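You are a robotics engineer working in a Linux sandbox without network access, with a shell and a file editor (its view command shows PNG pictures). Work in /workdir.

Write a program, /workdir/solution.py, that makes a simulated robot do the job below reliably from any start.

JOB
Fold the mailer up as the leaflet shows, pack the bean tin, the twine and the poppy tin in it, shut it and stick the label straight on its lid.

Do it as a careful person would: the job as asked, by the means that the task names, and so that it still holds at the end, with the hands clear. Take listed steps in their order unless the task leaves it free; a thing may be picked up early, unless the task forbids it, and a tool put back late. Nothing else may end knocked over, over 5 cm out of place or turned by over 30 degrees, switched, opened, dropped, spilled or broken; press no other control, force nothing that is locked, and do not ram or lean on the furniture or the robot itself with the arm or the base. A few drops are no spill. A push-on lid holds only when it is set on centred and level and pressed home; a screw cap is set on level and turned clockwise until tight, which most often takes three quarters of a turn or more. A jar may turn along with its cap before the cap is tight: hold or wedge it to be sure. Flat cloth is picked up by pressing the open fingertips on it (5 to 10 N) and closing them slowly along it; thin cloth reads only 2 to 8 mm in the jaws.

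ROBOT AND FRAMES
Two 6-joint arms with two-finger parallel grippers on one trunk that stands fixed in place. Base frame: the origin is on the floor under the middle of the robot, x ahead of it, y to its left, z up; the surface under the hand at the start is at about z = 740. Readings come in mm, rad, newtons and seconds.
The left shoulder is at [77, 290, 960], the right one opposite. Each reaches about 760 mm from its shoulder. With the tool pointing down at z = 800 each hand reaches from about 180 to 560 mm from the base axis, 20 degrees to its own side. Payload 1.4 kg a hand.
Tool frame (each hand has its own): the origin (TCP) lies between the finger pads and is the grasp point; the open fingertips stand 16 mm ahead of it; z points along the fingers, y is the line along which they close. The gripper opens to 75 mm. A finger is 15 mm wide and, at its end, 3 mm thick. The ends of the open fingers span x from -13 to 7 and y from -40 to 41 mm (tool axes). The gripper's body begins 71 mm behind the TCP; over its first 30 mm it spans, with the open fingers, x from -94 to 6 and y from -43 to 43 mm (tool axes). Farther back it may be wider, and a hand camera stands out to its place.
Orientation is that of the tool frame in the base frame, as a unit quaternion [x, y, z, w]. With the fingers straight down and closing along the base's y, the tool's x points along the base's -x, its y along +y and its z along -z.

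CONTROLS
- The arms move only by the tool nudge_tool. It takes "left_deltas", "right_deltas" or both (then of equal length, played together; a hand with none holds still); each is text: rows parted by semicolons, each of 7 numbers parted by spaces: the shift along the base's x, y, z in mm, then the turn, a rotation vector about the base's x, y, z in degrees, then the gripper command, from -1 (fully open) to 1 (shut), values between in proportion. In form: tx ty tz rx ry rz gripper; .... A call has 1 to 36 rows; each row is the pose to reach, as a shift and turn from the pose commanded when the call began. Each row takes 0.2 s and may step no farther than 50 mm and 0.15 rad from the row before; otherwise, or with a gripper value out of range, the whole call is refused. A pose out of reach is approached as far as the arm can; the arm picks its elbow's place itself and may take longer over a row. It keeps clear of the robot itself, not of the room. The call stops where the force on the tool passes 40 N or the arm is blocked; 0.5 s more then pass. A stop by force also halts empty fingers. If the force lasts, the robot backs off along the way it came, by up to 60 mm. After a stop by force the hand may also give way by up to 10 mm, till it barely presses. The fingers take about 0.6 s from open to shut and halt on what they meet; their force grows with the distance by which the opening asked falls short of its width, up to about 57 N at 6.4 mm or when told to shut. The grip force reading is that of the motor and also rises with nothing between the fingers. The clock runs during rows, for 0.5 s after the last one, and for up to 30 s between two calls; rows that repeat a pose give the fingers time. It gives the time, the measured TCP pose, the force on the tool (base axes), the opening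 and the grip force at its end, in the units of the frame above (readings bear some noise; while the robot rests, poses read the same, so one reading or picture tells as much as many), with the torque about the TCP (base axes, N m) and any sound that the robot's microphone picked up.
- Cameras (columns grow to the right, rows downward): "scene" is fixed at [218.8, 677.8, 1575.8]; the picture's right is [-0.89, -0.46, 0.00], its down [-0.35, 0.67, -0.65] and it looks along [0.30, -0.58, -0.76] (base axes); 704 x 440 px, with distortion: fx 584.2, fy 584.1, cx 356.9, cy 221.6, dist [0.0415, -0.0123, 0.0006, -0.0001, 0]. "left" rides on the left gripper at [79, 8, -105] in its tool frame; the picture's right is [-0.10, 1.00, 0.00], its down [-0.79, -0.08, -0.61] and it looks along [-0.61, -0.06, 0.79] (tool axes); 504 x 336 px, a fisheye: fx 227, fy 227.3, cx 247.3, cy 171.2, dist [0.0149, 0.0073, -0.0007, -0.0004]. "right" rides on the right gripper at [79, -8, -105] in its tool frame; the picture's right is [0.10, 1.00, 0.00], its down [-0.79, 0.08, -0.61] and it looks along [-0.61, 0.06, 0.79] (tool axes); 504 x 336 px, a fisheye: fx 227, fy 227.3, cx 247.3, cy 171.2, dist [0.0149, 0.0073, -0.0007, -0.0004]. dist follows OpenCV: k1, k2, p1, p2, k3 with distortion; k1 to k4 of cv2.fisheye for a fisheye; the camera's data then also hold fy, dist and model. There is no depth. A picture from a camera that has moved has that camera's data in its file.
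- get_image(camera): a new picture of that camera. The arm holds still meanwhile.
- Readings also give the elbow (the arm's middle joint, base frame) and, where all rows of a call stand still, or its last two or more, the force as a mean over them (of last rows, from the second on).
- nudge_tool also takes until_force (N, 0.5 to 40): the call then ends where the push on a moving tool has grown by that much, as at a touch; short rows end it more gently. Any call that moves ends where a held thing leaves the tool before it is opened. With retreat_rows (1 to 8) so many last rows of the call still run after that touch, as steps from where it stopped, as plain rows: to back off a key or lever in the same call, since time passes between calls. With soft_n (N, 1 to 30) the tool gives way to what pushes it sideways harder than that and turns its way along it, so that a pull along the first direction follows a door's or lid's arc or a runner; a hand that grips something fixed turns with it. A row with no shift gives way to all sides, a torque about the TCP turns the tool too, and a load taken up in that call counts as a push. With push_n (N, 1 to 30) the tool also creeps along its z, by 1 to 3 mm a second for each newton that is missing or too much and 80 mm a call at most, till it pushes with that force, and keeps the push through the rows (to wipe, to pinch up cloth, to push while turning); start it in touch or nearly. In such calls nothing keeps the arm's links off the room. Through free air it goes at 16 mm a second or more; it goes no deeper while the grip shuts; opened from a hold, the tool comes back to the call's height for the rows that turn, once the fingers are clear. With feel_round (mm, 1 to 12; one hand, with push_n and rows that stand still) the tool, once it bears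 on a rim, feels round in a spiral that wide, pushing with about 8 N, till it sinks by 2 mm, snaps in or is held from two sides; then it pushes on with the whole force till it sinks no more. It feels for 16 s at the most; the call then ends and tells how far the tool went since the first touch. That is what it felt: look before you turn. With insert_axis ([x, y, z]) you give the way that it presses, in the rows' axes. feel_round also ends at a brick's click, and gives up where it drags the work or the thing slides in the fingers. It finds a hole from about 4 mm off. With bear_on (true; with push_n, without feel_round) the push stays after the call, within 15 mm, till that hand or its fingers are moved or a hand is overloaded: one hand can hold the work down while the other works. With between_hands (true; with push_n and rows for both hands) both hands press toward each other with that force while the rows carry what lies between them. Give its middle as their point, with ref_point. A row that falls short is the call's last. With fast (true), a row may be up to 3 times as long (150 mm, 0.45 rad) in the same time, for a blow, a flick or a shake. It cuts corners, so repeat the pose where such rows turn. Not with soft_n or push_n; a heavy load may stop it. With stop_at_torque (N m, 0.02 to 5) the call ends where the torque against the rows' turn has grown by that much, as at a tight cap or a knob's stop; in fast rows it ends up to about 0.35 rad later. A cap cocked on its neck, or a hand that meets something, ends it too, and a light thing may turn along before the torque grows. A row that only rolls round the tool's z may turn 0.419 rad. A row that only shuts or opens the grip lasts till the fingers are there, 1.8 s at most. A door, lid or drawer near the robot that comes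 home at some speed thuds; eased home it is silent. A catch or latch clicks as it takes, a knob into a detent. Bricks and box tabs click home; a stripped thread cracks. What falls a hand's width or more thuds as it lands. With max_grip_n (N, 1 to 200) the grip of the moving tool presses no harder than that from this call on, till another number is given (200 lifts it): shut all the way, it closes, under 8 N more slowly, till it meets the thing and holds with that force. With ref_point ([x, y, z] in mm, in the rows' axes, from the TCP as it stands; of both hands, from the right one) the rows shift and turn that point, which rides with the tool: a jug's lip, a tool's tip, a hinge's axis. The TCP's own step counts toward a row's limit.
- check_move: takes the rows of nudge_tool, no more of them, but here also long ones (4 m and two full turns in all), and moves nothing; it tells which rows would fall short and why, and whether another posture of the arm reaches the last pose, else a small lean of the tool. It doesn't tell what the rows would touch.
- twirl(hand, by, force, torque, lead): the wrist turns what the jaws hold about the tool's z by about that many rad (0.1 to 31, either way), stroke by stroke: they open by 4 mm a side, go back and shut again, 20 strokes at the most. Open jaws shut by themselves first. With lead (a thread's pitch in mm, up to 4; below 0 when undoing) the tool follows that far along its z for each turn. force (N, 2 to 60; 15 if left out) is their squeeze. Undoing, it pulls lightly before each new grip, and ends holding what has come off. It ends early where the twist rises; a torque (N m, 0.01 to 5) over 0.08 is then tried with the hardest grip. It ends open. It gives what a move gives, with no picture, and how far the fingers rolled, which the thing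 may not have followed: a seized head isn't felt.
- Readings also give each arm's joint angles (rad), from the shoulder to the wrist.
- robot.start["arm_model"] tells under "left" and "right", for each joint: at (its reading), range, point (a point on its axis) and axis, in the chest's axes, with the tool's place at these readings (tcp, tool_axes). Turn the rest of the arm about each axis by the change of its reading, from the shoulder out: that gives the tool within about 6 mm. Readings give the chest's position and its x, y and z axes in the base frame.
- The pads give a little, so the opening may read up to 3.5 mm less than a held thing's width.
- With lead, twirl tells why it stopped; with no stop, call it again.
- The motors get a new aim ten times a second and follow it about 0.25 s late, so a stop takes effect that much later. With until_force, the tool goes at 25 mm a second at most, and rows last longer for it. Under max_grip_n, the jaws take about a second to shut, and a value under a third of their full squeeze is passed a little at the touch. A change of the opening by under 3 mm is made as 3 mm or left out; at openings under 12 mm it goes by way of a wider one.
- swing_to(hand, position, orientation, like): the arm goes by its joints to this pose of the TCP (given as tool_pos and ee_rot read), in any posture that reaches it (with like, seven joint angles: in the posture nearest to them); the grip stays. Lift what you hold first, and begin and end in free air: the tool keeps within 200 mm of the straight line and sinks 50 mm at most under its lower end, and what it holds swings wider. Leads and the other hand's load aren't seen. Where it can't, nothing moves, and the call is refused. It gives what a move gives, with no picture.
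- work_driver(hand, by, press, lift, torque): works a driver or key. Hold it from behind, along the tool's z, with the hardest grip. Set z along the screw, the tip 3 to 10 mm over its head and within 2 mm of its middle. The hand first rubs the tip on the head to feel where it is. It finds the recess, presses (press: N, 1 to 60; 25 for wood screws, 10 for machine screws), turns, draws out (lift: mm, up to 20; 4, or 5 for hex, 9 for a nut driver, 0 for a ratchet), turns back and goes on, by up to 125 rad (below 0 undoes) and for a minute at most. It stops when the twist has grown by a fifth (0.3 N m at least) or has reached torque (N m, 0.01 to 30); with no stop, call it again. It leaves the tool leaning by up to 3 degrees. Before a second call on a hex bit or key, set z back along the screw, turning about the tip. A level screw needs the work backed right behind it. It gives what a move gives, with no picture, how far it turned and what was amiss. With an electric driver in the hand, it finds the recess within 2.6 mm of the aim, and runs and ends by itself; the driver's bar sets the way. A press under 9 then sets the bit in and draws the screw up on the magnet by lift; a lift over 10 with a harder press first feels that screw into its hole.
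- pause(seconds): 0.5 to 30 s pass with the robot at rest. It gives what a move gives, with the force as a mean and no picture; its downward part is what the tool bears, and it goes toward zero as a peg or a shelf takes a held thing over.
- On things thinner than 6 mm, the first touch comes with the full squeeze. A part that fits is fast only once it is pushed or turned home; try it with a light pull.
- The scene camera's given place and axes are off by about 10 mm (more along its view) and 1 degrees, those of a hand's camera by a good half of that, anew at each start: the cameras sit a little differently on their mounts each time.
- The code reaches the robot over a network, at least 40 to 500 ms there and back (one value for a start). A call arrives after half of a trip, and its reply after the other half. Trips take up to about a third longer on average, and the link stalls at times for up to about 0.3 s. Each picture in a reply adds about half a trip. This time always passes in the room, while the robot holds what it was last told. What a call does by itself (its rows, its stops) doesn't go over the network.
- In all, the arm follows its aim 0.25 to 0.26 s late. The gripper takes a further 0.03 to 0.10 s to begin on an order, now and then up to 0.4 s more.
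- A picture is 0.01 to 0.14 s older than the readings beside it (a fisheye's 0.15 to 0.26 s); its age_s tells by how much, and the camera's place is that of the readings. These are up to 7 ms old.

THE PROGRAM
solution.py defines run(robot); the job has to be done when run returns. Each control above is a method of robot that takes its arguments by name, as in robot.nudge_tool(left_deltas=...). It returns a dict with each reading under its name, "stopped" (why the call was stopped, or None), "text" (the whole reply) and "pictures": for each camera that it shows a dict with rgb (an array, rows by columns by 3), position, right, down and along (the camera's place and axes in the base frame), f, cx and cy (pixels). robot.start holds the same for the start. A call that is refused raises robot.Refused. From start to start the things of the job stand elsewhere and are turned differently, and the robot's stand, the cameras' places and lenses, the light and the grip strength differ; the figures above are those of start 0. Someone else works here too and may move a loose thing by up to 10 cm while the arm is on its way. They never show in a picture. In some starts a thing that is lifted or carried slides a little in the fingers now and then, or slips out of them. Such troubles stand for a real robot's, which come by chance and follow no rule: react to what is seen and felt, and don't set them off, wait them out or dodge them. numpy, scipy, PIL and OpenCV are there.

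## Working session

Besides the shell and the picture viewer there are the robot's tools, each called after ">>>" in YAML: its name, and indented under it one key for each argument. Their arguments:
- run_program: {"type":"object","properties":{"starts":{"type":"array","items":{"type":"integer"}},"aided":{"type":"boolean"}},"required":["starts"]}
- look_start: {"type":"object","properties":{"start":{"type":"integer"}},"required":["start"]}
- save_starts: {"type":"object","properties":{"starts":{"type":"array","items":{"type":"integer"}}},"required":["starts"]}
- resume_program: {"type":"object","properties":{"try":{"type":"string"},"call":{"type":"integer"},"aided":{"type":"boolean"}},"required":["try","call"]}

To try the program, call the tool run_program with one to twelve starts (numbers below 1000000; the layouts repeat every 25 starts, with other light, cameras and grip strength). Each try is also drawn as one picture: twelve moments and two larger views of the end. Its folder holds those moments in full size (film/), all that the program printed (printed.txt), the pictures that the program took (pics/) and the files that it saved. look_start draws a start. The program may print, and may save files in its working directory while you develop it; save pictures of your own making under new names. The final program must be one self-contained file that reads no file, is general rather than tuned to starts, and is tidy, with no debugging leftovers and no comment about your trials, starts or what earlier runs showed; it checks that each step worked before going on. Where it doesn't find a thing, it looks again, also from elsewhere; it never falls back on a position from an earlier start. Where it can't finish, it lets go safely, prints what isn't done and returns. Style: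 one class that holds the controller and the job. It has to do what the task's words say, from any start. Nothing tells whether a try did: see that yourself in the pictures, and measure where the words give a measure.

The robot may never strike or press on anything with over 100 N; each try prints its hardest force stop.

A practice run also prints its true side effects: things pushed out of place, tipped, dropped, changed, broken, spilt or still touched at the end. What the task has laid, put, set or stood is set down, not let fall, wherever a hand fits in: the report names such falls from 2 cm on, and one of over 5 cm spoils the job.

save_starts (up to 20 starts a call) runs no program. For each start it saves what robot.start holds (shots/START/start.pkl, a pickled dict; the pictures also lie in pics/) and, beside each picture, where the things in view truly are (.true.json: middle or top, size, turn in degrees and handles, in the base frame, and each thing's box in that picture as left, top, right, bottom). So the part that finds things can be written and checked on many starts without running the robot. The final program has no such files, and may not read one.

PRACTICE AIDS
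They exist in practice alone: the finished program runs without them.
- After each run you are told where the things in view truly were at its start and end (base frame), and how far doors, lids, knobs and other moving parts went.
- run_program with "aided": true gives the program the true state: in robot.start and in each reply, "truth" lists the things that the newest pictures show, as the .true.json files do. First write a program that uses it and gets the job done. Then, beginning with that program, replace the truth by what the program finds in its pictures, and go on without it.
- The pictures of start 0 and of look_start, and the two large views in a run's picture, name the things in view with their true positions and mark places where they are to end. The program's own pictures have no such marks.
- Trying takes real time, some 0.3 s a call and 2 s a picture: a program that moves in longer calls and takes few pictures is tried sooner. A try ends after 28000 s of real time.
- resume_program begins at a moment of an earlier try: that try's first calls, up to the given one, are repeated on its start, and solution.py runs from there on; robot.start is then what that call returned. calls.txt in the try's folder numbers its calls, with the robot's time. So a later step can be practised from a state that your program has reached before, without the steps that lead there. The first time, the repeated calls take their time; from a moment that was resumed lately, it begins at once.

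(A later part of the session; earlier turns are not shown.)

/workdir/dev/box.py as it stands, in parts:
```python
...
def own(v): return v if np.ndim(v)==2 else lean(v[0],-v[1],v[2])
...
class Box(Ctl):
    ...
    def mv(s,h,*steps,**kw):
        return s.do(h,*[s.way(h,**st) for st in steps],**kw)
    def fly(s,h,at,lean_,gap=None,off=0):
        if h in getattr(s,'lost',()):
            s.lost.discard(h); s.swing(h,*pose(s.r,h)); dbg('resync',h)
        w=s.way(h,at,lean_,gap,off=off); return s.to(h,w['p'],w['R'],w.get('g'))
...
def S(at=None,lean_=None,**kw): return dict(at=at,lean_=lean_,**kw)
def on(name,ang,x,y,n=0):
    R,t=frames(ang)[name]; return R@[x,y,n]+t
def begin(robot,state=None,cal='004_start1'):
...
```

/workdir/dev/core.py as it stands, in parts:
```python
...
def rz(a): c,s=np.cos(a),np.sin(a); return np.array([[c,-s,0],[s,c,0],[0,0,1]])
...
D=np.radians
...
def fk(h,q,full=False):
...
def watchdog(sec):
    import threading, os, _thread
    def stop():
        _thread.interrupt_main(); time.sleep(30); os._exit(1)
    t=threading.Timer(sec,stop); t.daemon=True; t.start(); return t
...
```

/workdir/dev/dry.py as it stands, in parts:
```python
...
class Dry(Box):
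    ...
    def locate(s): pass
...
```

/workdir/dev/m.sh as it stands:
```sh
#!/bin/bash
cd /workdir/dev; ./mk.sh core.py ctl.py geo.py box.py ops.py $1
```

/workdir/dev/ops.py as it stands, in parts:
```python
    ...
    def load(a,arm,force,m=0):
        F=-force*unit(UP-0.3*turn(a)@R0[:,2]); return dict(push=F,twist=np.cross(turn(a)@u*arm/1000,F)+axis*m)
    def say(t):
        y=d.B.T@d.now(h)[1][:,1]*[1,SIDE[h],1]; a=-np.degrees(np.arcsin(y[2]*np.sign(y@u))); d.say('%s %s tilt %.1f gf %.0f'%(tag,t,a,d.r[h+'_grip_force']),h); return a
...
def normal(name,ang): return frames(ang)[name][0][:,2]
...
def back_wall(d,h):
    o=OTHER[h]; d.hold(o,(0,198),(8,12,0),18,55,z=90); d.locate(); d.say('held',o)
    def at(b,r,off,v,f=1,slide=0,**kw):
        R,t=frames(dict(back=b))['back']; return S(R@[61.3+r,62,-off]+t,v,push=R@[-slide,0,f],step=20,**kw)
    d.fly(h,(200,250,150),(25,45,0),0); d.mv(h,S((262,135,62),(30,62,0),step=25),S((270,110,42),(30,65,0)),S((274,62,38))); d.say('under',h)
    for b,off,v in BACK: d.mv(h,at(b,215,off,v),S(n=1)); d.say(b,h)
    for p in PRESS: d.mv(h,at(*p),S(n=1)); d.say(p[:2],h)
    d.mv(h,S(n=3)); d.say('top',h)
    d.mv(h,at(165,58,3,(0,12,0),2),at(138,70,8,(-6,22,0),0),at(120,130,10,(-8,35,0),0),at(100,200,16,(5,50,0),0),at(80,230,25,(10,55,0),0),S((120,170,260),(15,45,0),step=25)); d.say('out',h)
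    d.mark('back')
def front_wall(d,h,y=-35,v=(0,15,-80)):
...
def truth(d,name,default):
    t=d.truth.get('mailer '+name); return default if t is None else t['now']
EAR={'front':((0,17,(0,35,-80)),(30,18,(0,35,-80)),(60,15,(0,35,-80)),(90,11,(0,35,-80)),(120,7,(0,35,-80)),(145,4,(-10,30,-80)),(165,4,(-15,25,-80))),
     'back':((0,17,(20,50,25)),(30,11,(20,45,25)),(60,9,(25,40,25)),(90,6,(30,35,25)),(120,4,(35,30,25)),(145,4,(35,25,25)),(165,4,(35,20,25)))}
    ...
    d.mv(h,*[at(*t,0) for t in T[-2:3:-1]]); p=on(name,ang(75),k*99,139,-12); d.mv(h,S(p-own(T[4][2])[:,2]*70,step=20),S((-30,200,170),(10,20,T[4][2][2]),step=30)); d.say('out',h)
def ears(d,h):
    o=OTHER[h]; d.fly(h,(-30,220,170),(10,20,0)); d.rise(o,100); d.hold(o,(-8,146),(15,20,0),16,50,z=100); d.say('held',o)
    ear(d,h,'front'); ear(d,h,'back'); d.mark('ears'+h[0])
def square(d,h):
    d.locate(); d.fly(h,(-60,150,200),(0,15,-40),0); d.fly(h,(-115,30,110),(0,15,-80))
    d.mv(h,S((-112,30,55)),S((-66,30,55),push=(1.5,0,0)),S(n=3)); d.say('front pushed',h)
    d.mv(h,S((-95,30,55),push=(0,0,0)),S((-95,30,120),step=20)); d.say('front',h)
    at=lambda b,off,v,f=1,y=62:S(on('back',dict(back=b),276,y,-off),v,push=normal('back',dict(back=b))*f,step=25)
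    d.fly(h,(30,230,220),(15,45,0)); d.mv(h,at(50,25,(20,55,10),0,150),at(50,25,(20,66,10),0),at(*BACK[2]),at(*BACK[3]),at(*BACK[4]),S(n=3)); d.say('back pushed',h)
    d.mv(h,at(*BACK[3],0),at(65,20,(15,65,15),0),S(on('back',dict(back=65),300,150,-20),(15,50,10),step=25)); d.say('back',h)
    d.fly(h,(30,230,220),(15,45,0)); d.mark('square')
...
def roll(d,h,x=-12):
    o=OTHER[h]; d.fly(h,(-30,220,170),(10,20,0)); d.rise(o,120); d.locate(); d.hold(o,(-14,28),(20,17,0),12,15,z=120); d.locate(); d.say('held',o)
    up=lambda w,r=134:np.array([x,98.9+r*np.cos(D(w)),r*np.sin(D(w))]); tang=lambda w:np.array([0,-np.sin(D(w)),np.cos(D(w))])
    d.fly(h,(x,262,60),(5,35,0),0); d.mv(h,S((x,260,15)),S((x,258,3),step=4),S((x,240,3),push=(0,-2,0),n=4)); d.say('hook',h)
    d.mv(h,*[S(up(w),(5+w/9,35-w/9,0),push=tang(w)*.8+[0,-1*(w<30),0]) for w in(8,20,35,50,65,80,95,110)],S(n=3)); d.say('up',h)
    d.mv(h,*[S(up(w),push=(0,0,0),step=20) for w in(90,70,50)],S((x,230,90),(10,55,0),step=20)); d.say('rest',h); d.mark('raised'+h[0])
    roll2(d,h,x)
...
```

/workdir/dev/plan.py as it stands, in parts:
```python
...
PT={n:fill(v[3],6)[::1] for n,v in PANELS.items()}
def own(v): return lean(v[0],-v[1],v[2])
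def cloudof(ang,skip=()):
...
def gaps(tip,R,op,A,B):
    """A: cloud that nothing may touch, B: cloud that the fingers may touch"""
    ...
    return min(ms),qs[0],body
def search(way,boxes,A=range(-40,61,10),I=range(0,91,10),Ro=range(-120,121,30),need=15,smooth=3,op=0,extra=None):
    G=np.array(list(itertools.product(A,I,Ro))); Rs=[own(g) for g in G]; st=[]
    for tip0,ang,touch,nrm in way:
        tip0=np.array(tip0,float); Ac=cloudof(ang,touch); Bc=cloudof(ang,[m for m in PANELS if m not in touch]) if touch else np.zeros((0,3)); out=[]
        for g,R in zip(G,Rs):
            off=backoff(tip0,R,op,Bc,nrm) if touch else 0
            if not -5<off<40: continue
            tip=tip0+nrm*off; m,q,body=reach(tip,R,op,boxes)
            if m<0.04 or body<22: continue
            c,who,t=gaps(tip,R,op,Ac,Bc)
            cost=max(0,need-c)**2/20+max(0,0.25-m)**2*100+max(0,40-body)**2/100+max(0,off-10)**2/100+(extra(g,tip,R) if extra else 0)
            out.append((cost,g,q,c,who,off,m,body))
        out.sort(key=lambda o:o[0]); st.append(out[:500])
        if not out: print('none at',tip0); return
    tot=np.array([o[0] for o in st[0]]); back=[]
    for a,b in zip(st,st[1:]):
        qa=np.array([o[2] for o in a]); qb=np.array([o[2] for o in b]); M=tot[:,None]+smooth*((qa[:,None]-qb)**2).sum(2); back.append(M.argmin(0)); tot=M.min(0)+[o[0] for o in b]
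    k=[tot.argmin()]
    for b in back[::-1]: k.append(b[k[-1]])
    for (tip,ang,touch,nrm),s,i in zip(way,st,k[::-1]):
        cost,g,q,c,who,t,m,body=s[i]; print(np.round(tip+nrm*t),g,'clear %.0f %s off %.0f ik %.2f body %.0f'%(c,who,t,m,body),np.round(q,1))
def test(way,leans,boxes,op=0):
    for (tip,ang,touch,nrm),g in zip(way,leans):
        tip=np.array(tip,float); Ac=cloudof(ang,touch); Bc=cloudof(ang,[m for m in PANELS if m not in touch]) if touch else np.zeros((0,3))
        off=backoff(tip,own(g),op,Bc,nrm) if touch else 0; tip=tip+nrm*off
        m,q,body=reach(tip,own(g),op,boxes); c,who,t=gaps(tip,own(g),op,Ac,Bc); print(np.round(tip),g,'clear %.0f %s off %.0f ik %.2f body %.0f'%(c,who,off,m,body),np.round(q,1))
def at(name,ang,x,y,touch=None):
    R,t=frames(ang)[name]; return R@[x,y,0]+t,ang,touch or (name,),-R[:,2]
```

>>> resume_program:
  try: "032_start1"
  call: 145
  aided: true

```text
start 1: the program ran to its end; ended at 416 s after 15 calls; force stops 0; side effects: seed box is still touched; picture: runs/036_start1/film.png
truly, at the start (base frame, mm): mailer middle [372.0, -52.0, 741.0], turned -90.0 degrees; bean tin middle [578.0, -306.0, 748.0], turned -135.0 degrees; mailer inside top [376.0, -52.0, 743.0], turned -90.0 degrees; twine middle [727.0, -370.0, 749.0], turned 165.0 degrees; poppy tin middle [491.0, -406.0, 748.0], turned 135.0 degrees; label middle [456.0, 309.0, 815.0], turned -59.0 degrees; mailer left front ear middle [276.0, 71.0, 741.0], turned to -0.0 degrees (shut 90.0, open 0.0); mailer front wall middle [275.0, -52.0, 741.0], turned to 0.0 degrees (shut 90.0, open 0.0); mailer left outer wall middle [373.0, 83.0, 741.0], turned to 0.0 degrees (shut 90.0, open 0.0); mailer left wall top middle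 [373.0, 123.0, 741.0], turned to 0.0 degrees (shut 90.0, open 0.0); mailer left inner wall middle [373.0, 162.0, 741.0], turned to 0.0 degrees (shut 90.0, open 0.0); mailer left back ear middle [469.0, 70.0, 741.0], turned to 0.0 degrees (shut 90.0, open 0.0); mailer right front ear middle [275.0, -175.0, 741.0], turned to -0.0 degrees (shut 90.0, open 0.0); mailer back wall middle [470.0, -53.0, 741.0], turned to -0.0 degrees (shut 90.0, open 0.0); mailer right outer wall middle [372.0, -187.0, 741.0], turned to 0.0 degrees (shut 90.0, open 0.0); mailer right wall top middle [372.0, -227.0, 741.0], turned to 0.0 degrees (shut 90.0, open 0.0)
truly, at the end (base frame, mm): mailer middle [394.0, -44.0, 741.0], turned -87.0 degrees; bean tin middle [578.0, -306.0, 748.0], turned -135.0 degrees; mailer inside top [398.0, -44.0, 743.0], turned -87.0 degrees; twine middle [727.0, -370.0, 749.0], turned 165.0 degrees; poppy tin middle [491.0, -406.0, 748.0], turned 135.0 degrees; label middle [456.0, 309.0, 815.0], turned -59.0 degrees; mailer front wall middle [324.0, -48.0, 777.0], turned to 75.9 degrees (shut 90.0, open 0.0); mailer left front ear middle [346.0, 46.0, 782.0], turned to 95.3 degrees (shut 90.0, open 0.0); mailer right inner wall middle [400.0, -160.0, 827.0], turned to 68.3 degrees (shut 90.0, open 0.0); mailer left back ear middle [432.0, 51.0, 782.0], turned to 94.0 degrees (shut 90.0, open 0.0); mailer right front ear middle [356.0, -142.0, 782.0], turned to 88.8 degrees (shut 90.0, open 0.0); mailer left outer wall middle [387.0, 91.0, 742.0], turned to 0.1 degrees (shut 90.0, open 0.0); mailer back wall middle [464.0, -41.0, 777.0], turned to 76.9 degrees (shut 90.0, open 0.0); mailer right wall top middle [402.0, -188.0, 802.0], turned to 23.6 degrees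 (shut 90.0, open 0.0); mailer right outer wall middle [401.0, -165.0, 770.0], turned to 51.9 degrees (shut 90.0, open 0.0); mailer right lid wing middle [481.0, -154.0, 873.0], turned to -1.2 degrees (shut 90.0, open 0.0)
truly, parts that move: mailer left front ear turns from 90 (shut) to 0 (open) degrees: -0 at the start, -0 to 95.8 on the way, 95.3 at the end; mailer front wall turns from 90 (shut) to 0 (open) degrees: 0 at the start, 0 to 92.2 on the way, 75.9 at the end; mailer left outer wall turns from 90 (shut) to 0 (open) degrees: 0 at the start, 0 to 0.1 on the way, 0.1 at the end; mailer left wall top turns from 90 (shut) to 0 (open) degrees: 0 at the start, -0.4 to 0 on the way, -0.4 at the end; mailer left inner wall turns from 90 (shut) to 0 (open) degrees: 0 at the start, 0 to 12.6 on the way, 12.6 at the end; mailer left back ear turns from 90 (shut) to 0 (open) degrees: 0 at the start, 0 to 94.2 on the way, 94 at the end; mailer right front ear turns from 90 (shut) to 0 (open) degrees: -0 at the start, -0 to 107.1 on the way, 88.8 at the end; mailer back wall turns from 90 (shut) to 0 (open) degrees: -0 at the start, -0 to 79.7 on the way, 76.9 at the end
```

```bash
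cd /workdir; cat $(ls -d runs/* | tail -1)/dbg.txt
```

```text
146 387s ready r at [-14. 191.  65.] err [-3. -1.  1.] F [ 6. -5. -3.] op 10  
147 389s (43, 1, 25, 24) r at [-12. 171.  72.] err [-0. -1.  1.] F [ 5. -4. -5.] op 10  
148 391s (65, 5, 28, 24) r at [-13. 136.  85.] err [-3. -3.  1.] F [ 6. -4. -4.] op 30 Router=68 
149 393s (88, 8, 30, 24) r at [-15. 101.  73.] err [-5. -4. -2.] F [ 0. -3.  6.] op 60 Rbe=90 Rinner=34 Router=90 Rtop=6 (395, -41, 741, 3, 0)
150 395s (92, 25, 32, 24) r at [-14.  89.  64.] err [-5. -5. -0.] F [ 1. -4.  6.] op 70 Rbe=105 Rfe=106 Rinner=48 Router=94 Rtop=12 
151 396s (92, 45, 34, 25) r at [-15.  84.  53.] err [-6. -3. -1.] F [-0. -4.  7.] op 70 Rinner=57 Rtop=24 
152 398s (92, 65, 36, 27) r at [-15.  80.  47.] err [-6. -4.  0.] F [ 6. -2. -0.] op 65 Rinner=63 Rtop=38 
153 400s (92, 80, 40, 30) r at [-15.  84.  38.] err [-6.  0. -3.] F [ 4. -2. -1.] op 56 Rbe=95 Rfe=95 Rinner=84 Router=91 Rtop=44 (395, -41, 742, 3, 0)
154 402s (91, 85, 55, 34) r at [-16.  86.  39.] err [-6. -2.  2.] F [6. 1. 1.] op 45 Rbe=91 Rfe=91 Rinner=95 Router=89 (395, -41, 741, 3, 0)
   >> 155 ['stopped in row 4 (right hand): the held thing left the tool; the commanded pose is now the measured one']
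155 404s (90, 88, 72, 39) r at [-15.  84.  40.] err [ 0. -0.  0.] F [0. 0. 2.] op 34 Rbe=89 Rfe=89 Rinner=106 Rtop=38 (396, -41, 741, 3, 0)
156 406s (90, 88, 82, 44) r at [-15.  86.  40.] err [-3. -8. 11.] F [-8. -5. 11.] op 27 front=78 Rinner=112 
157 409s pinched r at [-15.  87.  40.] err [-3. -8. 12.] F [-8. -4. 15.] op 26 Rtop=41 
158 412s hard r at [-15.  90.  39.] err [-3. -6. 11.] F [-6. -4. 14.] op 19 back=79 Rinner=117 Rtop=46 
159 413s opened r at [-14.  87.  27.] err [-2. -9. -1.] F [-1. -1.  3.] op 41 front=80 Rinner=114 Rtop=39 (396, -42, 741, 3, 0)
160 415s out r at [-37.  93. 125.] err [ 5. -2.  5.] F [-1. -2. -4.] op 41 back=77 front=76 Rinner=68 Router=52 Rtop=24 (394, -44, 741, 3, 0)
MARK rollr call 160
```

```bash
cd /workdir/dev
sed -i 's/max(0,off-10)\*\*2\/100/max(0,off-OFFOK[0])**2\/OFFOK[1]/; s/^def own(v)/OFFOK=[10,100]\ndef own(v)/' plan.py
cat > p1.py <<'E'
from plan import *
OFFOK[:]=[5,4]
boxes=[(390,40,0),(380,-20,3),(400,60,-3),(400,-20,3),(380,60,-3)]
base=dict(front=86,back=86,innerL=0,innerR=0)
for w,k in(('f',-1),('b',1)):
    n=w+'earL'; b=dict(base); 
    if w=='b': b['fearL']=88
    way=[at(n,dict(b,**{n:e}),k*(61.3+14),142) for e in(-20,0,30,60,90,120,145,160)]
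    search(way,boxes,I=range(-10,71,10),A=range(-40,41,10),Ro=range(-120,121,20),smooth=4,need=12); print()
E
time OMP_NUM_THREADS=1 python p1.py
```

```text
[-84. 137.  12.] [  20    0 -100] clear 18 f+ off 6 ik 0.39 body 31 [ 0.7  0.3  2.6  0.   1.8 -1. ]
[-68. 142.  14.] [  20   10 -100] clear 10 f+ off 6 ik 0.34 body 43 [ 0.6  0.2  2.6 -0.1  1.6 -1.2]
[-44. 139.  15.] [  20   30 -100] clear 7 f+ off 6 ik 0.34 body 60 [ 0.3  0.3  2.7 -0.3  1.2 -1.3]
[-24. 123.  17.] [  10   50 -100] clear 7 f+ off 5 ik 0.35 body 94 [ 0.1  0.4  2.5 -0.1  0.7 -1.5]
[-16. 101.  17.] [  0  50 -80] clear 7 f+ off 6 ik 0.66 body 99 [ 0.1  0.6  2.2  0.2  0.7 -1.2]
[-19.  77.  17.] [  0  50 -80] clear 6 cam off 7 ik 0.67 body 99 [ 0.2  0.6  2.2  0.1  0.7 -1.1]
[-32.  60.  16.] [-10  40 -80] clear 8 f+ off 5 ik 0.82 body 99 [ 0.3  0.6  2.   0.5  0.9 -1. ]
[-41.  53.  15.] [-10  20 -80] clear 9 f+ off 5 ik 0.84 body 99 [ 0.5  0.6  1.9  0.6  1.2 -0.9]

[ 86. 136.  12.] [-10  10 -20] clear 7 body off 9 ik 0.11 body 99 [ 0.2  1.2  0.9  1.2  1.4 -0.1]
[ 71. 142.  13.] [-10  40   0] clear 9 f+ off 8 ik 0.24 body 99 [ 0.   1.1  1.1  1.1  0.9 -0.1]
[ 45. 139.  15.] [-10  50   0] clear 9 f+ off 7 ik 0.31 body 99 [-0.   1.1  1.3  1.   0.7 -0.2]
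[ 24. 123.  17.] [ 0 60  0] clear 12 f+ off 5 ik 0.49 body 99 [-0.1  1.   1.7  0.6  0.5 -0.1]
[16. 98. 17.] [ 0 60  0] clear 11 f+ off 3 ik 0.49 body 99 [0.  0.9 1.8 0.4 0.5 0. ]
[19. 77. 17.] [ 10  50 -80] clear 5 cam off 6 ik 0.70 body 99 [ 0.2  0.6  2.2 -0.1  0.8 -1. ]
[30. 61. 16.] [  10   30 -100] clear 6 body off 7 ik 0.69 body 99 [ 0.4  0.5  2.1  0.1  1.2 -1.2]
[41. 53. 15.] [  20   10 -100] clear 10 f+ off 5 ik 0.81 body 99 [ 0.6  0.6  2.   0.1  1.6 -1.1]

real	0m13.449s
user	0m13.242s
sys	0m0.076s
```

```bash
cd /workdir/dev; python - <<'E'
s=open('ops.py').read()
a=s.index("EAR={"); b=s.index("def ears(d,h)")
new='''EAR={'front':((0,6,(20,10,-90)),(30,6,(20,30,-90)),(60,5,(10,45,-85)),(90,6,(0,48,-80)),(120,7,(-5,45,-80)),(145,5,(-10,35,-80)),(160,5,(-12,22,-80))),
     'back':((0,8,(-10,40,0)),(30,7,(-8,50,0)),(60,5,(5,55,5)),(90,4,(20,50,15)),(120,4,(32,38,25)),(145,4,(35,25,25)),(160,4,(35,20,25)))}
def ear(d,h,wall):
    d.locate(); w=truth(d,wall+' wall',82); name=wall[0]+'earL'; k=1 if wall=='back' else -1; T=EAR[wall]
    ang=lambda e:{wall:w,name:e}; r=lambda e:k*(61.3+np.interp(e,[60,120],[14,20]))
    at=lambda e,off,v,f=1.5,y=142,**kw:S(on(name,ang(e),r(e),y,-off),v,push=normal(name,ang(e))*f,**kw)
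    e0=min(-5,truth(d,'%s %s ear'%(h,wall),-22)); T=((e0,*T[0][1:]),*T); v=T[0][2]
    start=on(name,ang(e0),r(0),142,-T[0][1]-12)
    d.fly(h,start+[0,70,50],v,0); d.mv(h,S(start+[0,45,5],step=15),S(start)); d.say(wall+' ear',h)
    for t in T: d.mv(h,at(*t),S(n=1)); d.say(t[0],h)
    d.mv(h,S(n=5)); d.say('top',h)
    d.mv(h,*[at(*t,0) for t in T[-2:3:-1]]); p=on(name,ang(75),r(90),142,-12); d.mv(h,S(p),S(p-own(T[4][2])[:,2]*80,step=20),S((-30,200,170),(10,20,T[4][2][2]),step=30)); d.say('out',h)
'''
s=s[:a]+new+s[b:]
open('ops.py','w').write(s)
E
cat > e11.py <<'E'
def run(robot):
    watchdog(1200)
    d=begin(robot,'035/front'); ears(d,'right'); ears(d,'left'); square(d,'left')
E
OMP_NUM_THREADS=1 python dry.py "ears(d,'right'); ears(d,'left')" "[(390,-40)]"; ./m.sh e11.py
```

```text
box 390 -40
   back ear ikr:0.04
```

>>> resume_program:
  try: "035_start1"
  call: 78
  aided: true

```text
start 1: the program ran to its end; ended at 375 s after 68 calls; force stops 0; side effects: seed box right front ear is still touched; seed box right roll is still touched; picture: runs/037_start1/film.png
truly, at the start (base frame, mm): mailer middle [372.0, -52.0, 741.0], turned -90.0 degrees; bean tin middle [578.0, -306.0, 748.0], turned -135.0 degrees; mailer inside top [376.0, -52.0, 743.0], turned -90.0 degrees; twine middle [727.0, -370.0, 749.0], turned 165.0 degrees; poppy tin middle [491.0, -406.0, 748.0], turned 135.0 degrees; label middle [456.0, 309.0, 815.0], turned -59.0 degrees; mailer left front ear middle [276.0, 71.0, 741.0], turned to -0.0 degrees (shut 90.0, open 0.0); mailer front wall middle [275.0, -52.0, 741.0], turned to 0.0 degrees (shut 90.0, open 0.0); mailer left outer wall middle [373.0, 83.0, 741.0], turned to 0.0 degrees (shut 90.0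, open 0.0); mailer left wall top middle [373.0, 123.0, 741.0], turned to 0.0 degrees (shut 90.0, open 0.0); mailer left inner wall middle [373.0, 162.0, 741.0], turned to 0.0 degrees (shut 90.0, open 0.0); mailer left back ear middle [469.0, 70.0, 741.0], turned to 0.0 degrees (shut 90.0, open 0.0); mailer right front ear middle [275.0, -175.0, 741.0], turned to -0.0 degrees (shut 90.0, open 0.0); mailer back wall middle [470.0, -53.0, 741.0], turned to -0.0 degrees (shut 90.0, open 0.0); mailer right outer wall middle [372.0, -187.0, 741.0], turned to 0.0 degrees (shut 90.0, open 0.0); mailer right wall top middle [372.0, -227.0, 741.0], turned to 0.0 degrees (shut 90.0, open 0.0)
truly, at the end (base frame, mm): mailer middle [396.0, -38.0, 742.0], turned -87.0 degrees; bean tin middle [578.0, -306.0, 748.0], turned -135.0 degrees; mailer inside top [400.0, -37.0, 743.0], turned -87.0 degrees; twine middle [727.0, -370.0, 749.0], turned 165.0 degrees; poppy tin middle [491.0, -406.0, 748.0], turned 135.0 degrees; label middle [456.0, 309.0, 815.0], turned -59.0 degrees; mailer right wall top middle [405.0, -212.0, 741.0], turned to -0.2 degrees (shut 90.0, open 0.0); mailer right outer wall middle [403.0, -173.0, 741.0], turned to -0.0 degrees (shut 90.0, open 0.0); mailer right front ear middle [356.0, -150.0, 780.0], turned to 56.0 degrees (shut 90.0, open 0.0); mailer right inner wall middle [406.0, -249.0, 755.0], turned to 22.9 degrees (shut 90.0, open 0.0); mailer right back ear middle [463.0, -157.0, 777.0], turned to 2.8 degrees (shut 90.0, open 0.0); mailer right lid wing middle [469.0, -148.0, 875.0], turned to -8.2 degrees (shut 90.0, open 0.0); mailer front wall middle [328.0, -41.0, 777.0], turned to 79.5 degrees (shut 90.0, open 0.0); mailer left lid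 wing middle [454.0, 80.0, 875.0], turned to 0.0 degrees (shut 90.0, open 0.0); mailer back wall middle [458.0, -35.0, 778.0], turned to 88.5 degrees (shut 90.0, open 0.0); mailer lid middle [459.0, -35.0, 874.0], turned to 1.4 degrees (shut 90.0, open 0.0)
truly, parts that move: mailer left front ear turns from 90 (shut) to 0 (open) degrees: -0 at the start, -23.3 to 162.2 on the way, 92.2 at the end; mailer front wall turns from 90 (shut) to 0 (open) degrees: 0 at the start, 0 to 147.1 on the way, 79.5 at the end; mailer left outer wall turns from 90 (shut) to 0 (open) degrees: 0 at the start, -0.3 to 6.3 on the way, 0.1 at the end; mailer left wall top turns from 90 (shut) to 0 (open) degrees: 0 at the start, -4.6 to 0 on the way, -0.7 at the end; mailer left inner wall turns from 90 (shut) to 0 (open) degrees: 0 at the start, 0 to 12.4 on the way, 12.4 at the end; mailer left back ear turns from 90 (shut) to 0 (open) degrees: 0 at the start, -22.5 to 25.4 on the way, 2.6 at the end; mailer right front ear turns from 90 (shut) to 0 (open) degrees: -0 at the start, -23.3 to 131.4 on the way, 56 at the end; mailer back wall turns from 90 (shut) to 0 (open) degrees: -0 at the start, -0 to 88.5 on the way, 88.5 at the end
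```

```bash
cd /workdir; cat $(ls -d runs/* | tail -1)/dbg.txt
```

```text
82 224s held l at [-22. 154.   3.] err [-14.   8.  -0.] F [-1. -0. 30.] op 49 Linner=12 Ltop=-1 Rinner=23 
84 231s front ear r at [-89. 137.   8.] err [-1. -2. -1.] F [-3. -4.  3.] op 0  
85 233s -8.9 r at [-67. 138.  14.] err [10. -3.  2.] F [-5. -1.  3.] op 0 front=83 Rfe=-3 
86 234s 0 r at [-61. 139.  13.] err [ 8. -3.  1.] F [-5. -0.  3.] op 0 front=86 Rfe=3 
87 236s 30 r at [-39. 140.  16.] err [ 7.  2. -1.] F [-6.  0.  3.] op 0 front=88 Rbe=-22 Rfe=28 (391, -43, 744, 2, 1)
88 238s 60 r at [-21. 125.  20.] err [ 5.  2. -0.] F [-6.  1.  3.] op 0 Rfe=58 (391, -43, 742, 2, 0)
89 240s 90 r at [-17.  99.  25.] err [ 1. -2.  1.] F [-6. -2.  3.] op 0 front=85 Rfe=88 
90 242s 120 r at [-24.  76.  28.] err [-3. -2.  0.] F [-6. -1.  3.] op 0 front=78 Rfe=118 
   >> 91 ['the right forearm leant on something, up to 8 N']
91 243s 145 r at [-24.  58.  33.] err [10. -2.  8.] F [-5. -4.  4.] op 0 back=85 front=76 Rfe=131 
   >> 92 ['the right forearm leant on something, up to 15 N']
92 245s 160 r at [-5. 56. 47.] err [39.  4. 24.] F [ -2. -12.   8.] op 0 back=88 front=88 Louter=6 Rfe=124 (399, -39, 757, 4, 8)
   >> 93 ['the right forearm leant on something, up to 15 N']
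93 247s top r at [-5. 57. 47.] err [40.  4. 24.] F [ -2. -12.   8.] op 0  
   >> 94 ['the right forearm leant on something, up to 16 N']
95 254s out r at [-26. 194. 177.] err [ 4. -6.  7.] F [-0. -2. -4.] op 0 front=74 Louter=0 Rfe=72 (399, -40, 742, 5, 0)
unreachable right [ 514.2 -231.7  804.1] -0.9888911296929848
unreachable right [ 512.  -206.8  759.1] -0.8964302922135494
unreachable right [ 512.  -206.8  759.1] -0.8151978173071212
unreachable right [ 512.  -206.8  759.1] -0.7455444684289193
unreachable right [ 512.  -206.8  759.1] -0.6874712221964228
unreachable right [ 508.1 -161.9  754.1] -0.6150759062344298
unreachable right [ 508.1 -161.9  754.1] -0.5480145174664608
unreachable right [ 508.1 -161.9  754.1] -0.48634520948251064
unreachable right [ 508.1 -161.9  754.1] -0.43012512113470963
unreachable right [ 508.1 -161.9  754.1] -0.37941021804485786
97 260s back ear r at [ 98. 128.   7.] err [-0. -3. -5.] F [ 0. -0.  1.] op 0  
unreachable right [ 497.4 -167.4  754.5] -0.17039840625331182
98 262s -22.2 r at [ 85. 138.   4.] err [-2.  2. -9.] F [ 2.  1. -4.] op 0 Rbe=-16 
99 263s 0 r at [ 59. 145.  10.] err [-11.   3.  -4.] F [12. -1. -4.] op 0 Rbe=14 
100 265s 30 r at [ 34. 143.  12.] err [-10.   4.  -3.] F [12. -2. -4.] op 0 Rbe=3 
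101 267s 60 r at [ 16. 121.  14.] err [-8. -2. -1.] F [ 8. -2. -4.] op 0  
102 269s 90 r at [ 9. 93. 21.] err [-6. -6.  2.] F [ 6. -1. -6.] op 0 front=72 (399, -40, 742, 4, 0)
103 270s 120 r at [21. 70. 29.] err [ 1. -5.  7.] F [ 6.  0. -5.] op 0 front=70 (398, -40, 742, 4, 0)
104 272s 145 r at [41. 49. 34.] err [  9. -10.  13.] F [ 0. -1. -6.] op 0 back=82 
105 274s 160 r at [52. 49. 28.] err [10. -4.  7.] F [-5. -4.  2.] op 0 back=78 
106 276s top r at [53. 49. 28.] err [10. -4.  7.] F [-6. -4.  2.] op 0  
108 282s out r at [-29. 197. 176.] err [ 1. -3.  6.] F [-1. -0. -5.] op 0 front=68 Rfe=58 
MARK earsr call 108
112 292s held r at [-16. 148.   7.] err [-8.  2.  4.] F [-2. -1. 29.] op 49 front=73 Rfe=56 (395, -38, 742, 3, 0)
114 298s front ear l at [-90. 137.   6.] err [-0. -2. -0.] F [-1.  6.  2.] op 0  
115 300s -9.2 l at [-75. 138.  12.] err [ 3. -2.  3.] F [-3. -0. -7.] op 0 Lfe=-1 
116 301s 0 l at [-72. 138.  14.] err [-1. -4.  3.] F [-3. -2. -6.] op 0 front=77 Router=-3 Rtop=2 (395, -38, 744, 3, 0)
117 303s 30 l at [-49. 139.  21.] err [-1.  0.  3.] F [ 2. -4. -4.] op 0 Lfe=30 (396, -38, 744, 3, 1)
118 305s 60 l at [-25. 122.  25.] err [ 4. -1.  1.] F [-7.  2.  3.] op 0 front=80 Lfe=60 Router=0 Rtop=0 (396, -38, 742, 3, 0)
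119 307s 90 l at [-18.  99.  31.] err [ 3. -2.  1.] F [-6.  2.  3.] op 0 Lfe=89 
120 309s 120 l at [-25.  73.  33.] err [ 0. -5.  1.] F [-5.  4.  3.] op 0 front=78 Lfe=121 
121 310s 145 l at [-40.  55.  29.] err [-2. -5.  1.] F [-6.  5.  3.] op 0 front=75 Lfe=148 
122 312s 160 l at [-51.  49.  26.] err [-4. -4.  1.] F [-6.  7.  2.] op 0 front=73 Lfe=162 
123 314s top l at [-51.  50.  26.] err [-4. -3.  1.] F [-4.  5.  1.] op 0  
125 321s out l at [-28. 195. 177.] err [ 2. -5.  7.] F [ 0.  1. -5.] op 0 Lfe=92 
127 327s back ear l at [101. 130.   6.] err [ 1. -1.  0.] F [-12.   3.   4.] op 0  
128 329s -22.1 l at [ 80. 136.   5.] err [-8. -0. -3.] F [10. -2. -4.] op 0 Lbe=-6 
129 330s 0 l at [ 64. 141.  11.] err [-8. -1. -1.] F [10. -1. -5.] op 0 Lbe=14 
130 332s 30 l at [ 37. 144.  10.] err [-10.   4.  -7.] F [ 8.  1. -6.] op 0 Lbe=25 
131 334s 60 l at [ 20. 120.  22.] err [-8. -3. -0.] F [ 7.  2. -5.] op 0 Lbe=3 
132 336s 90 l at [13. 95. 30.] err [-6. -4.  4.] F [ 6. -1. -6.] op 0  
133 338s 120 l at [25. 69. 36.] err [ 1. -6.  7.] F [ 6. -1. -5.] op 0  
134 339s 145 l at [46. 51. 40.] err [10. -8. 14.] F [ 0.  2. -4.] op 0  
135 341s 160 l at [56. 51. 28.] err [ 9. -1.  5.] F [-5.  5.  3.] op 0  
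136 343s top l at [56. 52. 29.] err [10. -1.  5.] F [-4.  6.  2.] op 0  
138 349s out l at [-21. 193. 178.] err [ 9. -7.  8.] F [ 1.  2. -4.] op 0  
MARK earsl call 138
141 358s front pushed l at [-80.  30.  56.] err [-14.  -0.   1.] F [-12.   6.   3.] op 0 front=80 
142 360s front l at [-92.  28. 122.] err [ 3. -2.  2.] F [-0.  0. -4.] op 0  
144 370s back pushed l at [ 37.  60. 215.] err [-0. -2.  2.] F [10. -2. -0.] op 0 back=95 lid=6 Rlidwing=-22 tuckflap=2 
145 373s back l at [188. 151. 213.] err [8. 1. 5.] F [-13.  -1.  -2.] op 0 back=88 Rlidwing=-8 
MARK square call 146
```

```bash
cd /workdir/dev
python - <<'E'
s=open('plan.py').read()
s=s.replace("def search(way","""def links(q,A,box):
    x,y,th=box; P=(fk('left',q,True)[2]-[x,y,741.5])@rz(D(th)); c=99
    for a,b,r in((P[2],P[3],42),(P[3],P[4],38)):
        t=np.clip((A-a)@(b-a)/((b-a)@(b-a)),0,1); c=min(c,np.linalg.norm(A-a-t[:,None]*(b-a),axis=1).min()-r)
    return c
def search(way""")
s=s.replace("""            c,who,t=gaps(tip,R,op,Ac,Bc)
            cost""","""            c,who,t=gaps(tip,R,op,Ac,Bc); l=links(q,Ac[Ac[:,2]>60],boxes[0])/2 if (Ac[:,2]>60).any() else 99
            if l<c: c,who=l,'link/2'
            cost""")
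s=s.replace("c,who,t=gaps(tip,own(g),op,Ac,Bc); print(np.round(tip),g,'clear %.0f %s off %.0f ik %.2f body %.0f'%(c,who,off,m,body)","c,who,t=gaps(tip,own(g),op,Ac,Bc); print(np.round(tip),g,'clear %.0f %s link %.0f off %.0f ik %.2f body %.0f'%(c,who,links(q,Ac,boxes[0]),off,m,body)")
open('plan.py','w').write(s)
E
cat > p1.py <<'E'
from plan import *
boxes=[(390,40,0),(380,-20,3),(400,60,-3),(400,-20,3),(380,60,-3)]
base=dict(front=86,back=86,innerL=0,innerR=0)
n='fearL'; E=(-20,0,30,60,90,120,145,160); rr=lambda e:np.interp(e,[30,120],[16,26])
way=[at(n,dict(base,**{n:e}),-(61.3+rr(e)),132) for e in E]
test(way,[(20,15,-90),(20,15,-90),(20,30,-90),(12,40,-85),(5,42,-80),(3,42,-80),(0,35,-80),(0,25,-80)],boxes); print()
test(way,[(20,15,-90),(20,15,-90),(20,30,-90),(10,45,-85),(0,48,-80),(-5,45,-80),(-10,35,-80),(-12,22,-80)],boxes); print()
n='bearL'
way=[at(n,dict(base,fearL=88,**{n:e}),(61.3+rr(e)),132) for e in E]
test(way,[(5,55,0),(0,55,0),(0,55,0),(10,55,5),(20,50,15),(32,38,25),(35,25,25),(35,20,25)],boxes); print()
OFFOK[:]=[9,10]
search(way,boxes,I=range(0,71,10),A=range(-10,51,10),Ro=range(-120,121,20),smooth=8,need=15); print()
E
time OMP_NUM_THREADS=1 python p1.py
```

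```text
[-84. 126.  14.] (20, 15, -90) clear 15 f- link 99 off 10 ik 0.30 body 40 [ 0.6  0.2  2.7 -0.2  1.6 -1. ]
[-67. 132.  16.] (20, 15, -90) clear 3 f+ link 99 off 4 ik 0.35 body 57 [ 0.5  0.2  2.6 -0.1  1.5 -1. ]
[-54. 133.  17.] (20, 30, -90) clear 7 f+ link 99 off 11 ik 0.33 body 65 [ 0.3  0.2  2.7 -0.3  1.2 -1.1]
[-38. 125.  21.] (12, 40, -85) clear 11 f+ link 99 off 14 ik 0.49 body 89 [ 0.2  0.3  2.5 -0.1  0.9 -1.2]
[-26. 107.  25.] (5, 42, -80) clear 14 f+ link 83 off 12 ik 0.68 body 99 [ 0.2  0.4  2.3  0.1  0.9 -1.1]
[-26.  86.  29.] (3, 42, -80) clear 15 f+ link 71 off 11 ik 0.75 body 99 [ 0.3  0.4  2.3  0.2  0.9 -1. ]
[-34.  71.  28.] (0, 35, -80) clear 15 f- link 68 off 10 ik 0.85 body 99 [ 0.4  0.4  2.2  0.3  1.  -1. ]
[-43.  64.  27.] (0, 25, -80) clear 4 f- link 75 off 9 ik 0.88 body 99 [ 0.5  0.5  2.1  0.4  1.2 -0.9]

[-84. 126.  14.] (20, 15, -90) clear 15 f- link 99 off 10 ik 0.30 body 40 [ 0.6  0.2  2.7 -0.2  1.6 -1. ]
[-67. 132.  16.] (20, 15, -90) clear 3 f+ link 99 off 4 ik 0.35 body 57 [ 0.5  0.2  2.6 -0.1  1.5 -1. ]
[-54. 133.  17.] (20, 30, -90) clear 7 f+ link 99 off 11 ik 0.33 body 65 [ 0.3  0.2  2.7 -0.3  1.2 -1.1]
[-36. 123.  21.] (10, 45, -85) clear 11 f+ link 99 off 11 ik 0.49 body 97 [ 0.1  0.4  2.5 -0.1  0.8 -1.2]
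[-26. 102.  25.] (0, 48, -80) clear 13 f+ link 72 off 6 ik 0.70 body 99 [ 0.2  0.5  2.2  0.2  0.7 -1.2]
[-28.  82.  28.] (-5, 45, -80) clear 14 f+ link 49 off 6 ik 0.75 body 99 [ 0.2  0.5  2.1  0.4  0.8 -1.1]
[-38.  68.  28.] (-10, 35, -80) clear 16 f- link 40 off 6 ik 0.87 body 99 [ 0.4  0.6  2.   0.5  0.9 -1. ]
[-46.  62.  27.] (-12, 22, -80) clear 9 f- link 39 off 5 ik 0.78 body 99 [ 0.5  0.6  1.9  0.7  1.1 -0.9]

[ 99. 121.  13.] (5, 55, 0) clear 22 body link 90 off 26 ik 0.53 body 99 [-0.   1.1  1.4  0.6  0.6  0. ]
[ 74. 132.  15.] (0, 55, 0) clear 9 f+ link 99 off 12 ik 0.51 body 99 [-0.   1.1  1.4  0.7  0.6 -0.1]
[ 51. 131.  17.] (0, 55, 0) clear 10 f+ link 92 off 7 ik 0.58 body 99 [-0.   1.   1.6  0.7  0.6 -0.1]
[ 35. 120.  21.] (10, 55, 5) clear 14 f+ link 87 off 7 ik 0.56 body 99 [-0.   0.8  1.9  0.2  0.6  0.2]
[26. 99. 25.] (20, 50, 15) clear 8 body link 77 off 4 ik 0.66 body 85 [ 0.   0.7  2.2 -0.3  0.7  0.5]
[30. 80. 28.] (32, 38, 25) clear -2 body link 74 off 3 ik 0.61 body 73 [ 0.2  0.6  2.4 -0.6  1.1  0.8]
[38. 68. 28.] (35, 25, 25) clear -2 f- link 67 off 5 ik 0.64 body 78 [ 0.3  0.5  2.4 -0.5  1.4  0.8]
[44. 63. 27.] (35, 20, 25) clear -7 f- link 63 off 7 ik 0.68 body 85 [ 0.4  0.5  2.3 -0.4  1.5  0.8]

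[ 88. 125.  14.] [-10  20   0] clear 15 boom off 14 ik 0.11 body 99 [0.2 1.2 0.9 1.2 1.2 0.1]
[ 72. 132.  15.] [-10  30  20] clear 12 f+ off 10 ik 0.29 body 99 [0.1 1.1 1.2 1.  1.  0.4]
[ 50. 131.  17.] [ 0 40 40] clear 9 f+ off 7 ik 0.76 body 99 [-0.   0.9  1.7  0.6  0.9  0.7]
[ 34. 119.  21.] [10 40 40] clear 12 f+ off 7 ik 0.83 body 99 [0.  0.7 2.  0.2 0.9 0.8]
[ 26. 102.  25.] [20 40 40] clear 16 body off 7 ik 0.71 body 92 [ 0.1  0.6  2.2 -0.2  0.9  0.9]
[30. 79. 28.] [20 50 40] clear 10 body off 3 ik 0.67 body 97 [ 0.1  0.7  2.2 -0.3  0.8  1. ]
[38. 68. 28.] [30 50 40] clear 6 f- off 5 ik 0.61 body 89 [ 0.1  0.7  2.3 -0.7  0.8  1.1]
[45. 62. 27.] [40 50 40] clear 3 f- off 5 ik 0.31 body 85 [ 0.1  0.8  2.4 -1.1  0.9  1.2]

real	0m7.198s
user	0m7.024s
sys	0m0.070s
```

```bash
cd /workdir; ls runs/037_start1/film runs/037_start1/pics | head -40; cat dev/sheet.py; python - <<'E'
import pickle
s=pickle.load(open('/workdir/shots/1/start.pkl','rb')); print(s.keys()); print(s['arm_model']['right'])
E
```

```text
runs/037_start1/film:
00_176s.png
01_187s.png
02_209s.png
03_221s.png
04_233s.png
05_245s.png
06_276s.png
07_292s.png
08_309s.png
09_327s.png
10_364s.png
11_375s.png
import sys,cv2,numpy as np,glob,os
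# sheet.py [run] cols scale names...
a=sys.argv[1:]
run=sorted(glob.glob('/workdir/runs/*'))[-1] if a[0]=='-' else glob.glob(f'/workdir/runs/{a[0]}*')[0]
cols=int(a[1]); w=int(a[2]); fs=[]
for n in a[3:]: fs+=sorted(glob.glob(f'{run}/pics/{n}*.png') or glob.glob(f'{run}/{n}*.png'))
ims=[]
for f in fs:
    im=cv2.imread(f); im=(255*(im/255.)**0.8).astype(np.uint8); im=cv2.resize(im,(w,int(w*0.65)),interpolation=cv2.INTER_CUBIC if w>im.shape[1] else cv2.INTER_AREA)
    cv2.putText(im,os.path.basename(f)[:-4],(3,14),0,0.5,(0,255,255),1); ims.append(im)
while len(ims)%cols: ims.append(ims[0]*0)
cv2.imwrite('/workdir/pics/a.png',np.vstack([np.hstack(ims[i:i+cols]) for i in range(0,len(ims),cols)]))
dict_keys(['stopped', 'text', 'time', 'left_tool_pos', 'left_ee_rot', 'left_force', 'left_moment', 'left_opening', 'left_grip_force', 'left_joint angles', 'left_elbow', 'right_tool_pos', 'right_ee_rot', 'right_force', 'right_moment', 'right_opening', 'right_grip_force', 'right_joint angles', 'right_elbow', 'chest position', 'chest axes', 'pictures', 'arm_model'])
{'at': [-0.82257, 0.07627, 0.0, 1.77238, 1.29975, 1.57795, -0.80704], 'range': [[-2.58309, 3.01942], [-1.53589, 2.05949], [0.0, 0.0], [0.03491, 3.05433], [-1.53589, 1.53589], [0.03491, 3.10669], [-2.05949, 2.05949]], 'point': [[60.0, -300.0, -40.9], [73.6, -314.6, 0.0], [73.6, -314.6, 0.0], [87.3, -329.4, 263.2], [258.8, -514.1, 253.7], [285.3, -542.7, 179.4], [258.1, -513.8, 144.4]], 'axis': [[0.0, 0.0, 1.0], [0.7329, 0.6804, 0.0], [0.0, 0.0, 0.0], [0.7329, 0.6804, 0.0], [0.7329, 0.6804, 0.0], [-0.6804, 0.7329, 0.0069], [-0.0099, 0.0003, -1.0]], 'slides': [False, False, False, False, False, False, False], 'tcp': [212.8, -513.0, 13.8], 'tool_axes': [[-0.9998, 0.0155, 0.0099], [0.0155, 0.9999, 0.0001], [-0.0099, 0.0003, -1.0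]]}ls: cannot access 'runs/037_start1/pics': No such file or directory
```

View /workdir/runs/037_start1/film.png

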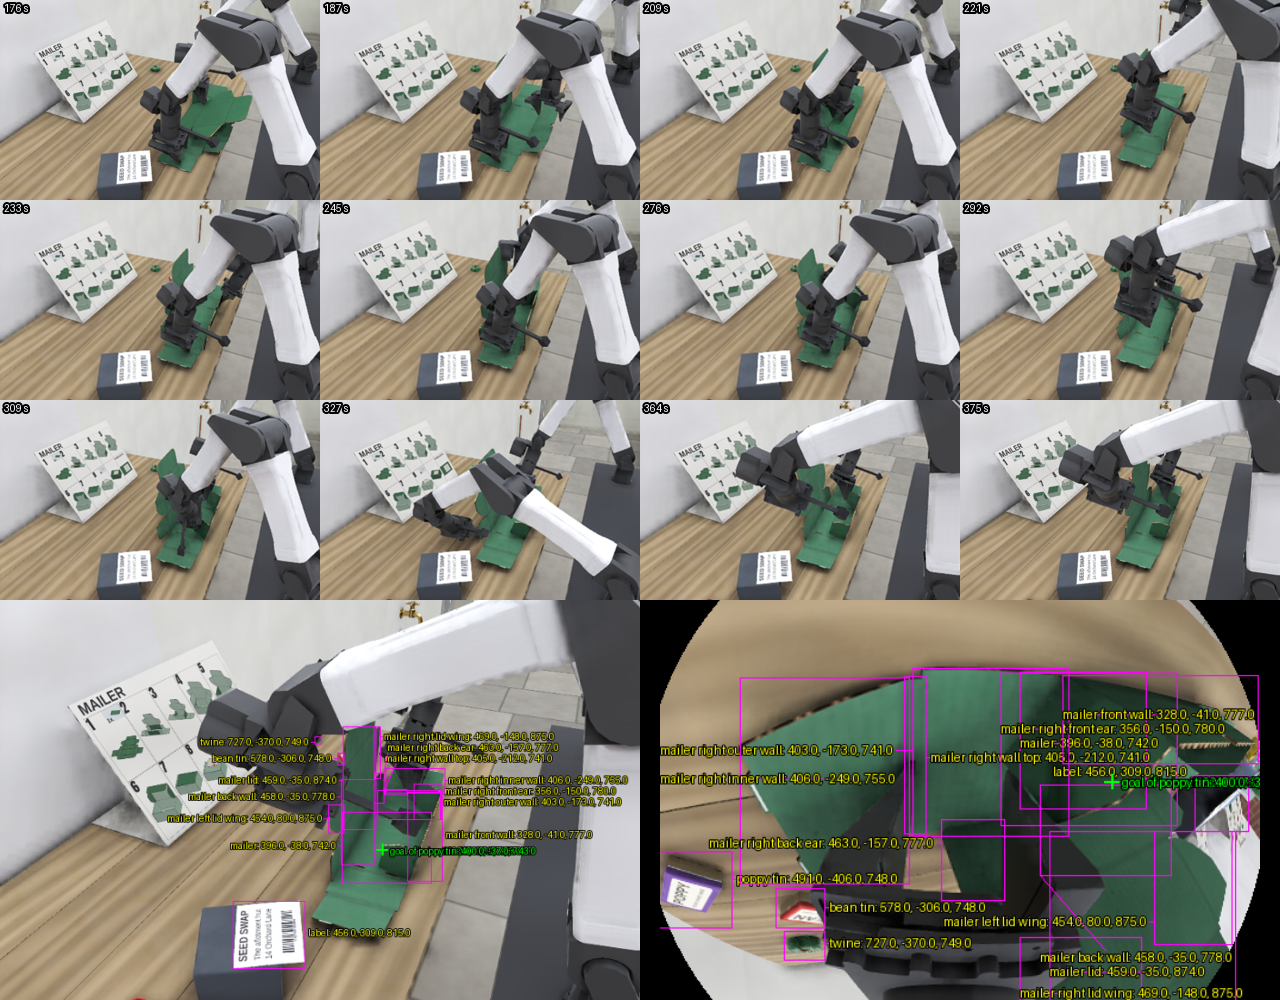

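```bash
cd /workdir/dev; python - <<'E'
s=open('plan.py').read()
s=s.replace("""P=(fk('left',q,True)[2]-[x,y,741.5])@rz(D(th)); c=99
    for a,b,r in((P[2],P[3],42),(P[3],P[4],38)):""","""_,_,P,Ax=fk('left',q,True); P=(np.r_[P,[P[4]+Ax[4]*60]]-[x,y,741.5])@rz(D(th)); c=99
    for a,b,r in((P[2],P[3],42),(P[3],P[4],40),(P[4],P[6],40)):""")
open('plan.py','w').write(s)
s=open('ops.py').read()
a=s.index("EAR={"); b=s.index("def ear(d,h,wall)")
s=s[:a]+'''EAR={'front':((0,6,(20,15,-90)),(30,9,(20,30,-90)),(60,11,(12,40,-85)),(90,10,(8,42,-80)),(120,9,(6,42,-80)),(145,8,(5,38,-80)),(160,8,(5,30,-80))),
     'back':((0,11,(0,50,10)),(30,8,(0,48,25)),(60,7,(10,45,35)),(90,6,(20,45,40)),(120,4,(25,48,40)),(145,5,(30,45,40)),(160,5,(35,42,40)))}
'''+s[b:]
s=s.replace("r=lambda e:k*(61.3+np.interp(e,[60,120],[14,20]))","r=lambda e:k*(61.3+np.interp(e,[30,120],[16,26]))")
s=s.replace("f=1.5,y=142,**kw","f=1.8,y=132,**kw").replace("r(0),142,-T[0][1]-12)","r(0),132,-T[0][1]-(12 if k<0 else 20))").replace("r(90),142,-12)","r(90),132,-16)")
s=s.replace("""    d.mv(h,S(n=3)); d.say('top',h)
    d.mv(h,at(162,.3)""","""    for k in range(3): d.mv(h,at(172,1.15),S(n=8)); d.say('top',h)
    d.mv(h,at(162,.3)""")
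open('ops.py','w').write(s)
E
cat > p1.py <<'E'
from plan import *
exec(open('ops.py').read())
boxes=[(390,40,0),(380,-20,3),(400,60,-3),(400,-20,3),(380,60,-3)]
base=dict(front=86,back=86,innerL=0,innerR=0)
rr=lambda e:np.interp(e,[30,120],[16,26])
for w,k in(('front',-1),('back',1)):
    n=w[0]+'earL'; way=[at(n,{**base,'fearL':88,n:t[0]},k*(61.3+rr(t[0])),132) for t in EAR[w]]
    test(way,[t[2] for t in EAR[w]],boxes); print()
E
OMP_NUM_THREADS=1 python p1.py
cat > e11.py <<'E'
def run(robot):
    watchdog(1200)
    d=begin(robot,'033/back'); front_wall(d,'right'); ears(d,'right'); ears(d,'left'); square(d,'left')
E
OMP_NUM_THREADS=1 python dry.py "ears(d,'right'); ears(d,'left')" "[(390,-40),(400,-40)]"; ./m.sh e11.py
```

```text
[-67. 132.  16.] (20, 15, -90) clear 3 f+ link 99 off 4 ik 0.35 body 57 [ 0.5  0.2  2.6 -0.1  1.5 -1. ]
[-54. 133.  17.] (20, 30, -90) clear 7 f+ link 99 off 11 ik 0.33 body 65 [ 0.3  0.2  2.7 -0.3  1.2 -1.1]
[-38. 125.  21.] (12, 40, -85) clear 11 f+ link 72 off 14 ik 0.49 body 89 [ 0.2  0.3  2.5 -0.1  0.9 -1.2]
[-26. 107.  25.] (8, 42, -80) clear 14 f+ link 45 off 12 ik 0.63 body 99 [ 0.2  0.4  2.4  0.   0.9 -1.1]
[-26.  87.  29.] (6, 42, -80) clear 16 f+ link 36 off 12 ik 0.70 body 99 [ 0.3  0.4  2.3  0.1  0.9 -1. ]
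[-33.  71.  28.] (5, 38, -80) clear 12 f- link 38 off 11 ik 0.74 body 99 [ 0.4  0.4  2.3  0.1  1.  -0.9]
[-41.  64.  27.] (5, 30, -80) clear 1 f- link 37 off 10 ik 0.75 body 99 [ 0.5  0.4  2.3  0.2  1.1 -0.9]

[ 74. 132.  15.] (0, 50, 10) clear 10 f+ link 93 off 11 ik 0.57 body 99 [-0.   1.   1.4  0.7  0.7  0.1]
[ 51. 131.  17.] (0, 48, 25) clear 9 f+ link 89 off 8 ik 0.70 body 99 [-0.   1.   1.6  0.6  0.7  0.4]
[ 34. 119.  21.] (10, 45, 35) clear 12 f+ link 76 off 6 ik 0.74 body 99 [-0.   0.8  2.   0.2  0.8  0.7]
[ 26. 102.  25.] (20, 45, 40) clear 15 f+ link 60 off 6 ik 0.70 body 92 [ 0.   0.7  2.2 -0.2  0.8  0.9]
[30. 79. 28.] (25, 48, 40) clear 9 f+ link 44 off 3 ik 0.66 body 88 [ 0.1  0.7  2.3 -0.5  0.8  1. ]
[38. 68. 28.] (30, 45, 40) clear 4 body link 32 off 5 ik 0.65 body 89 [ 0.1  0.7  2.4 -0.6  0.9  1.1]
[45. 63. 27.] (35, 42, 40) clear -1 body link 30 off 6 ik 0.63 body 90 [ 0.2  0.7  2.4 -0.8  1.   1.1]

box 390 -40
box 400 -40
```

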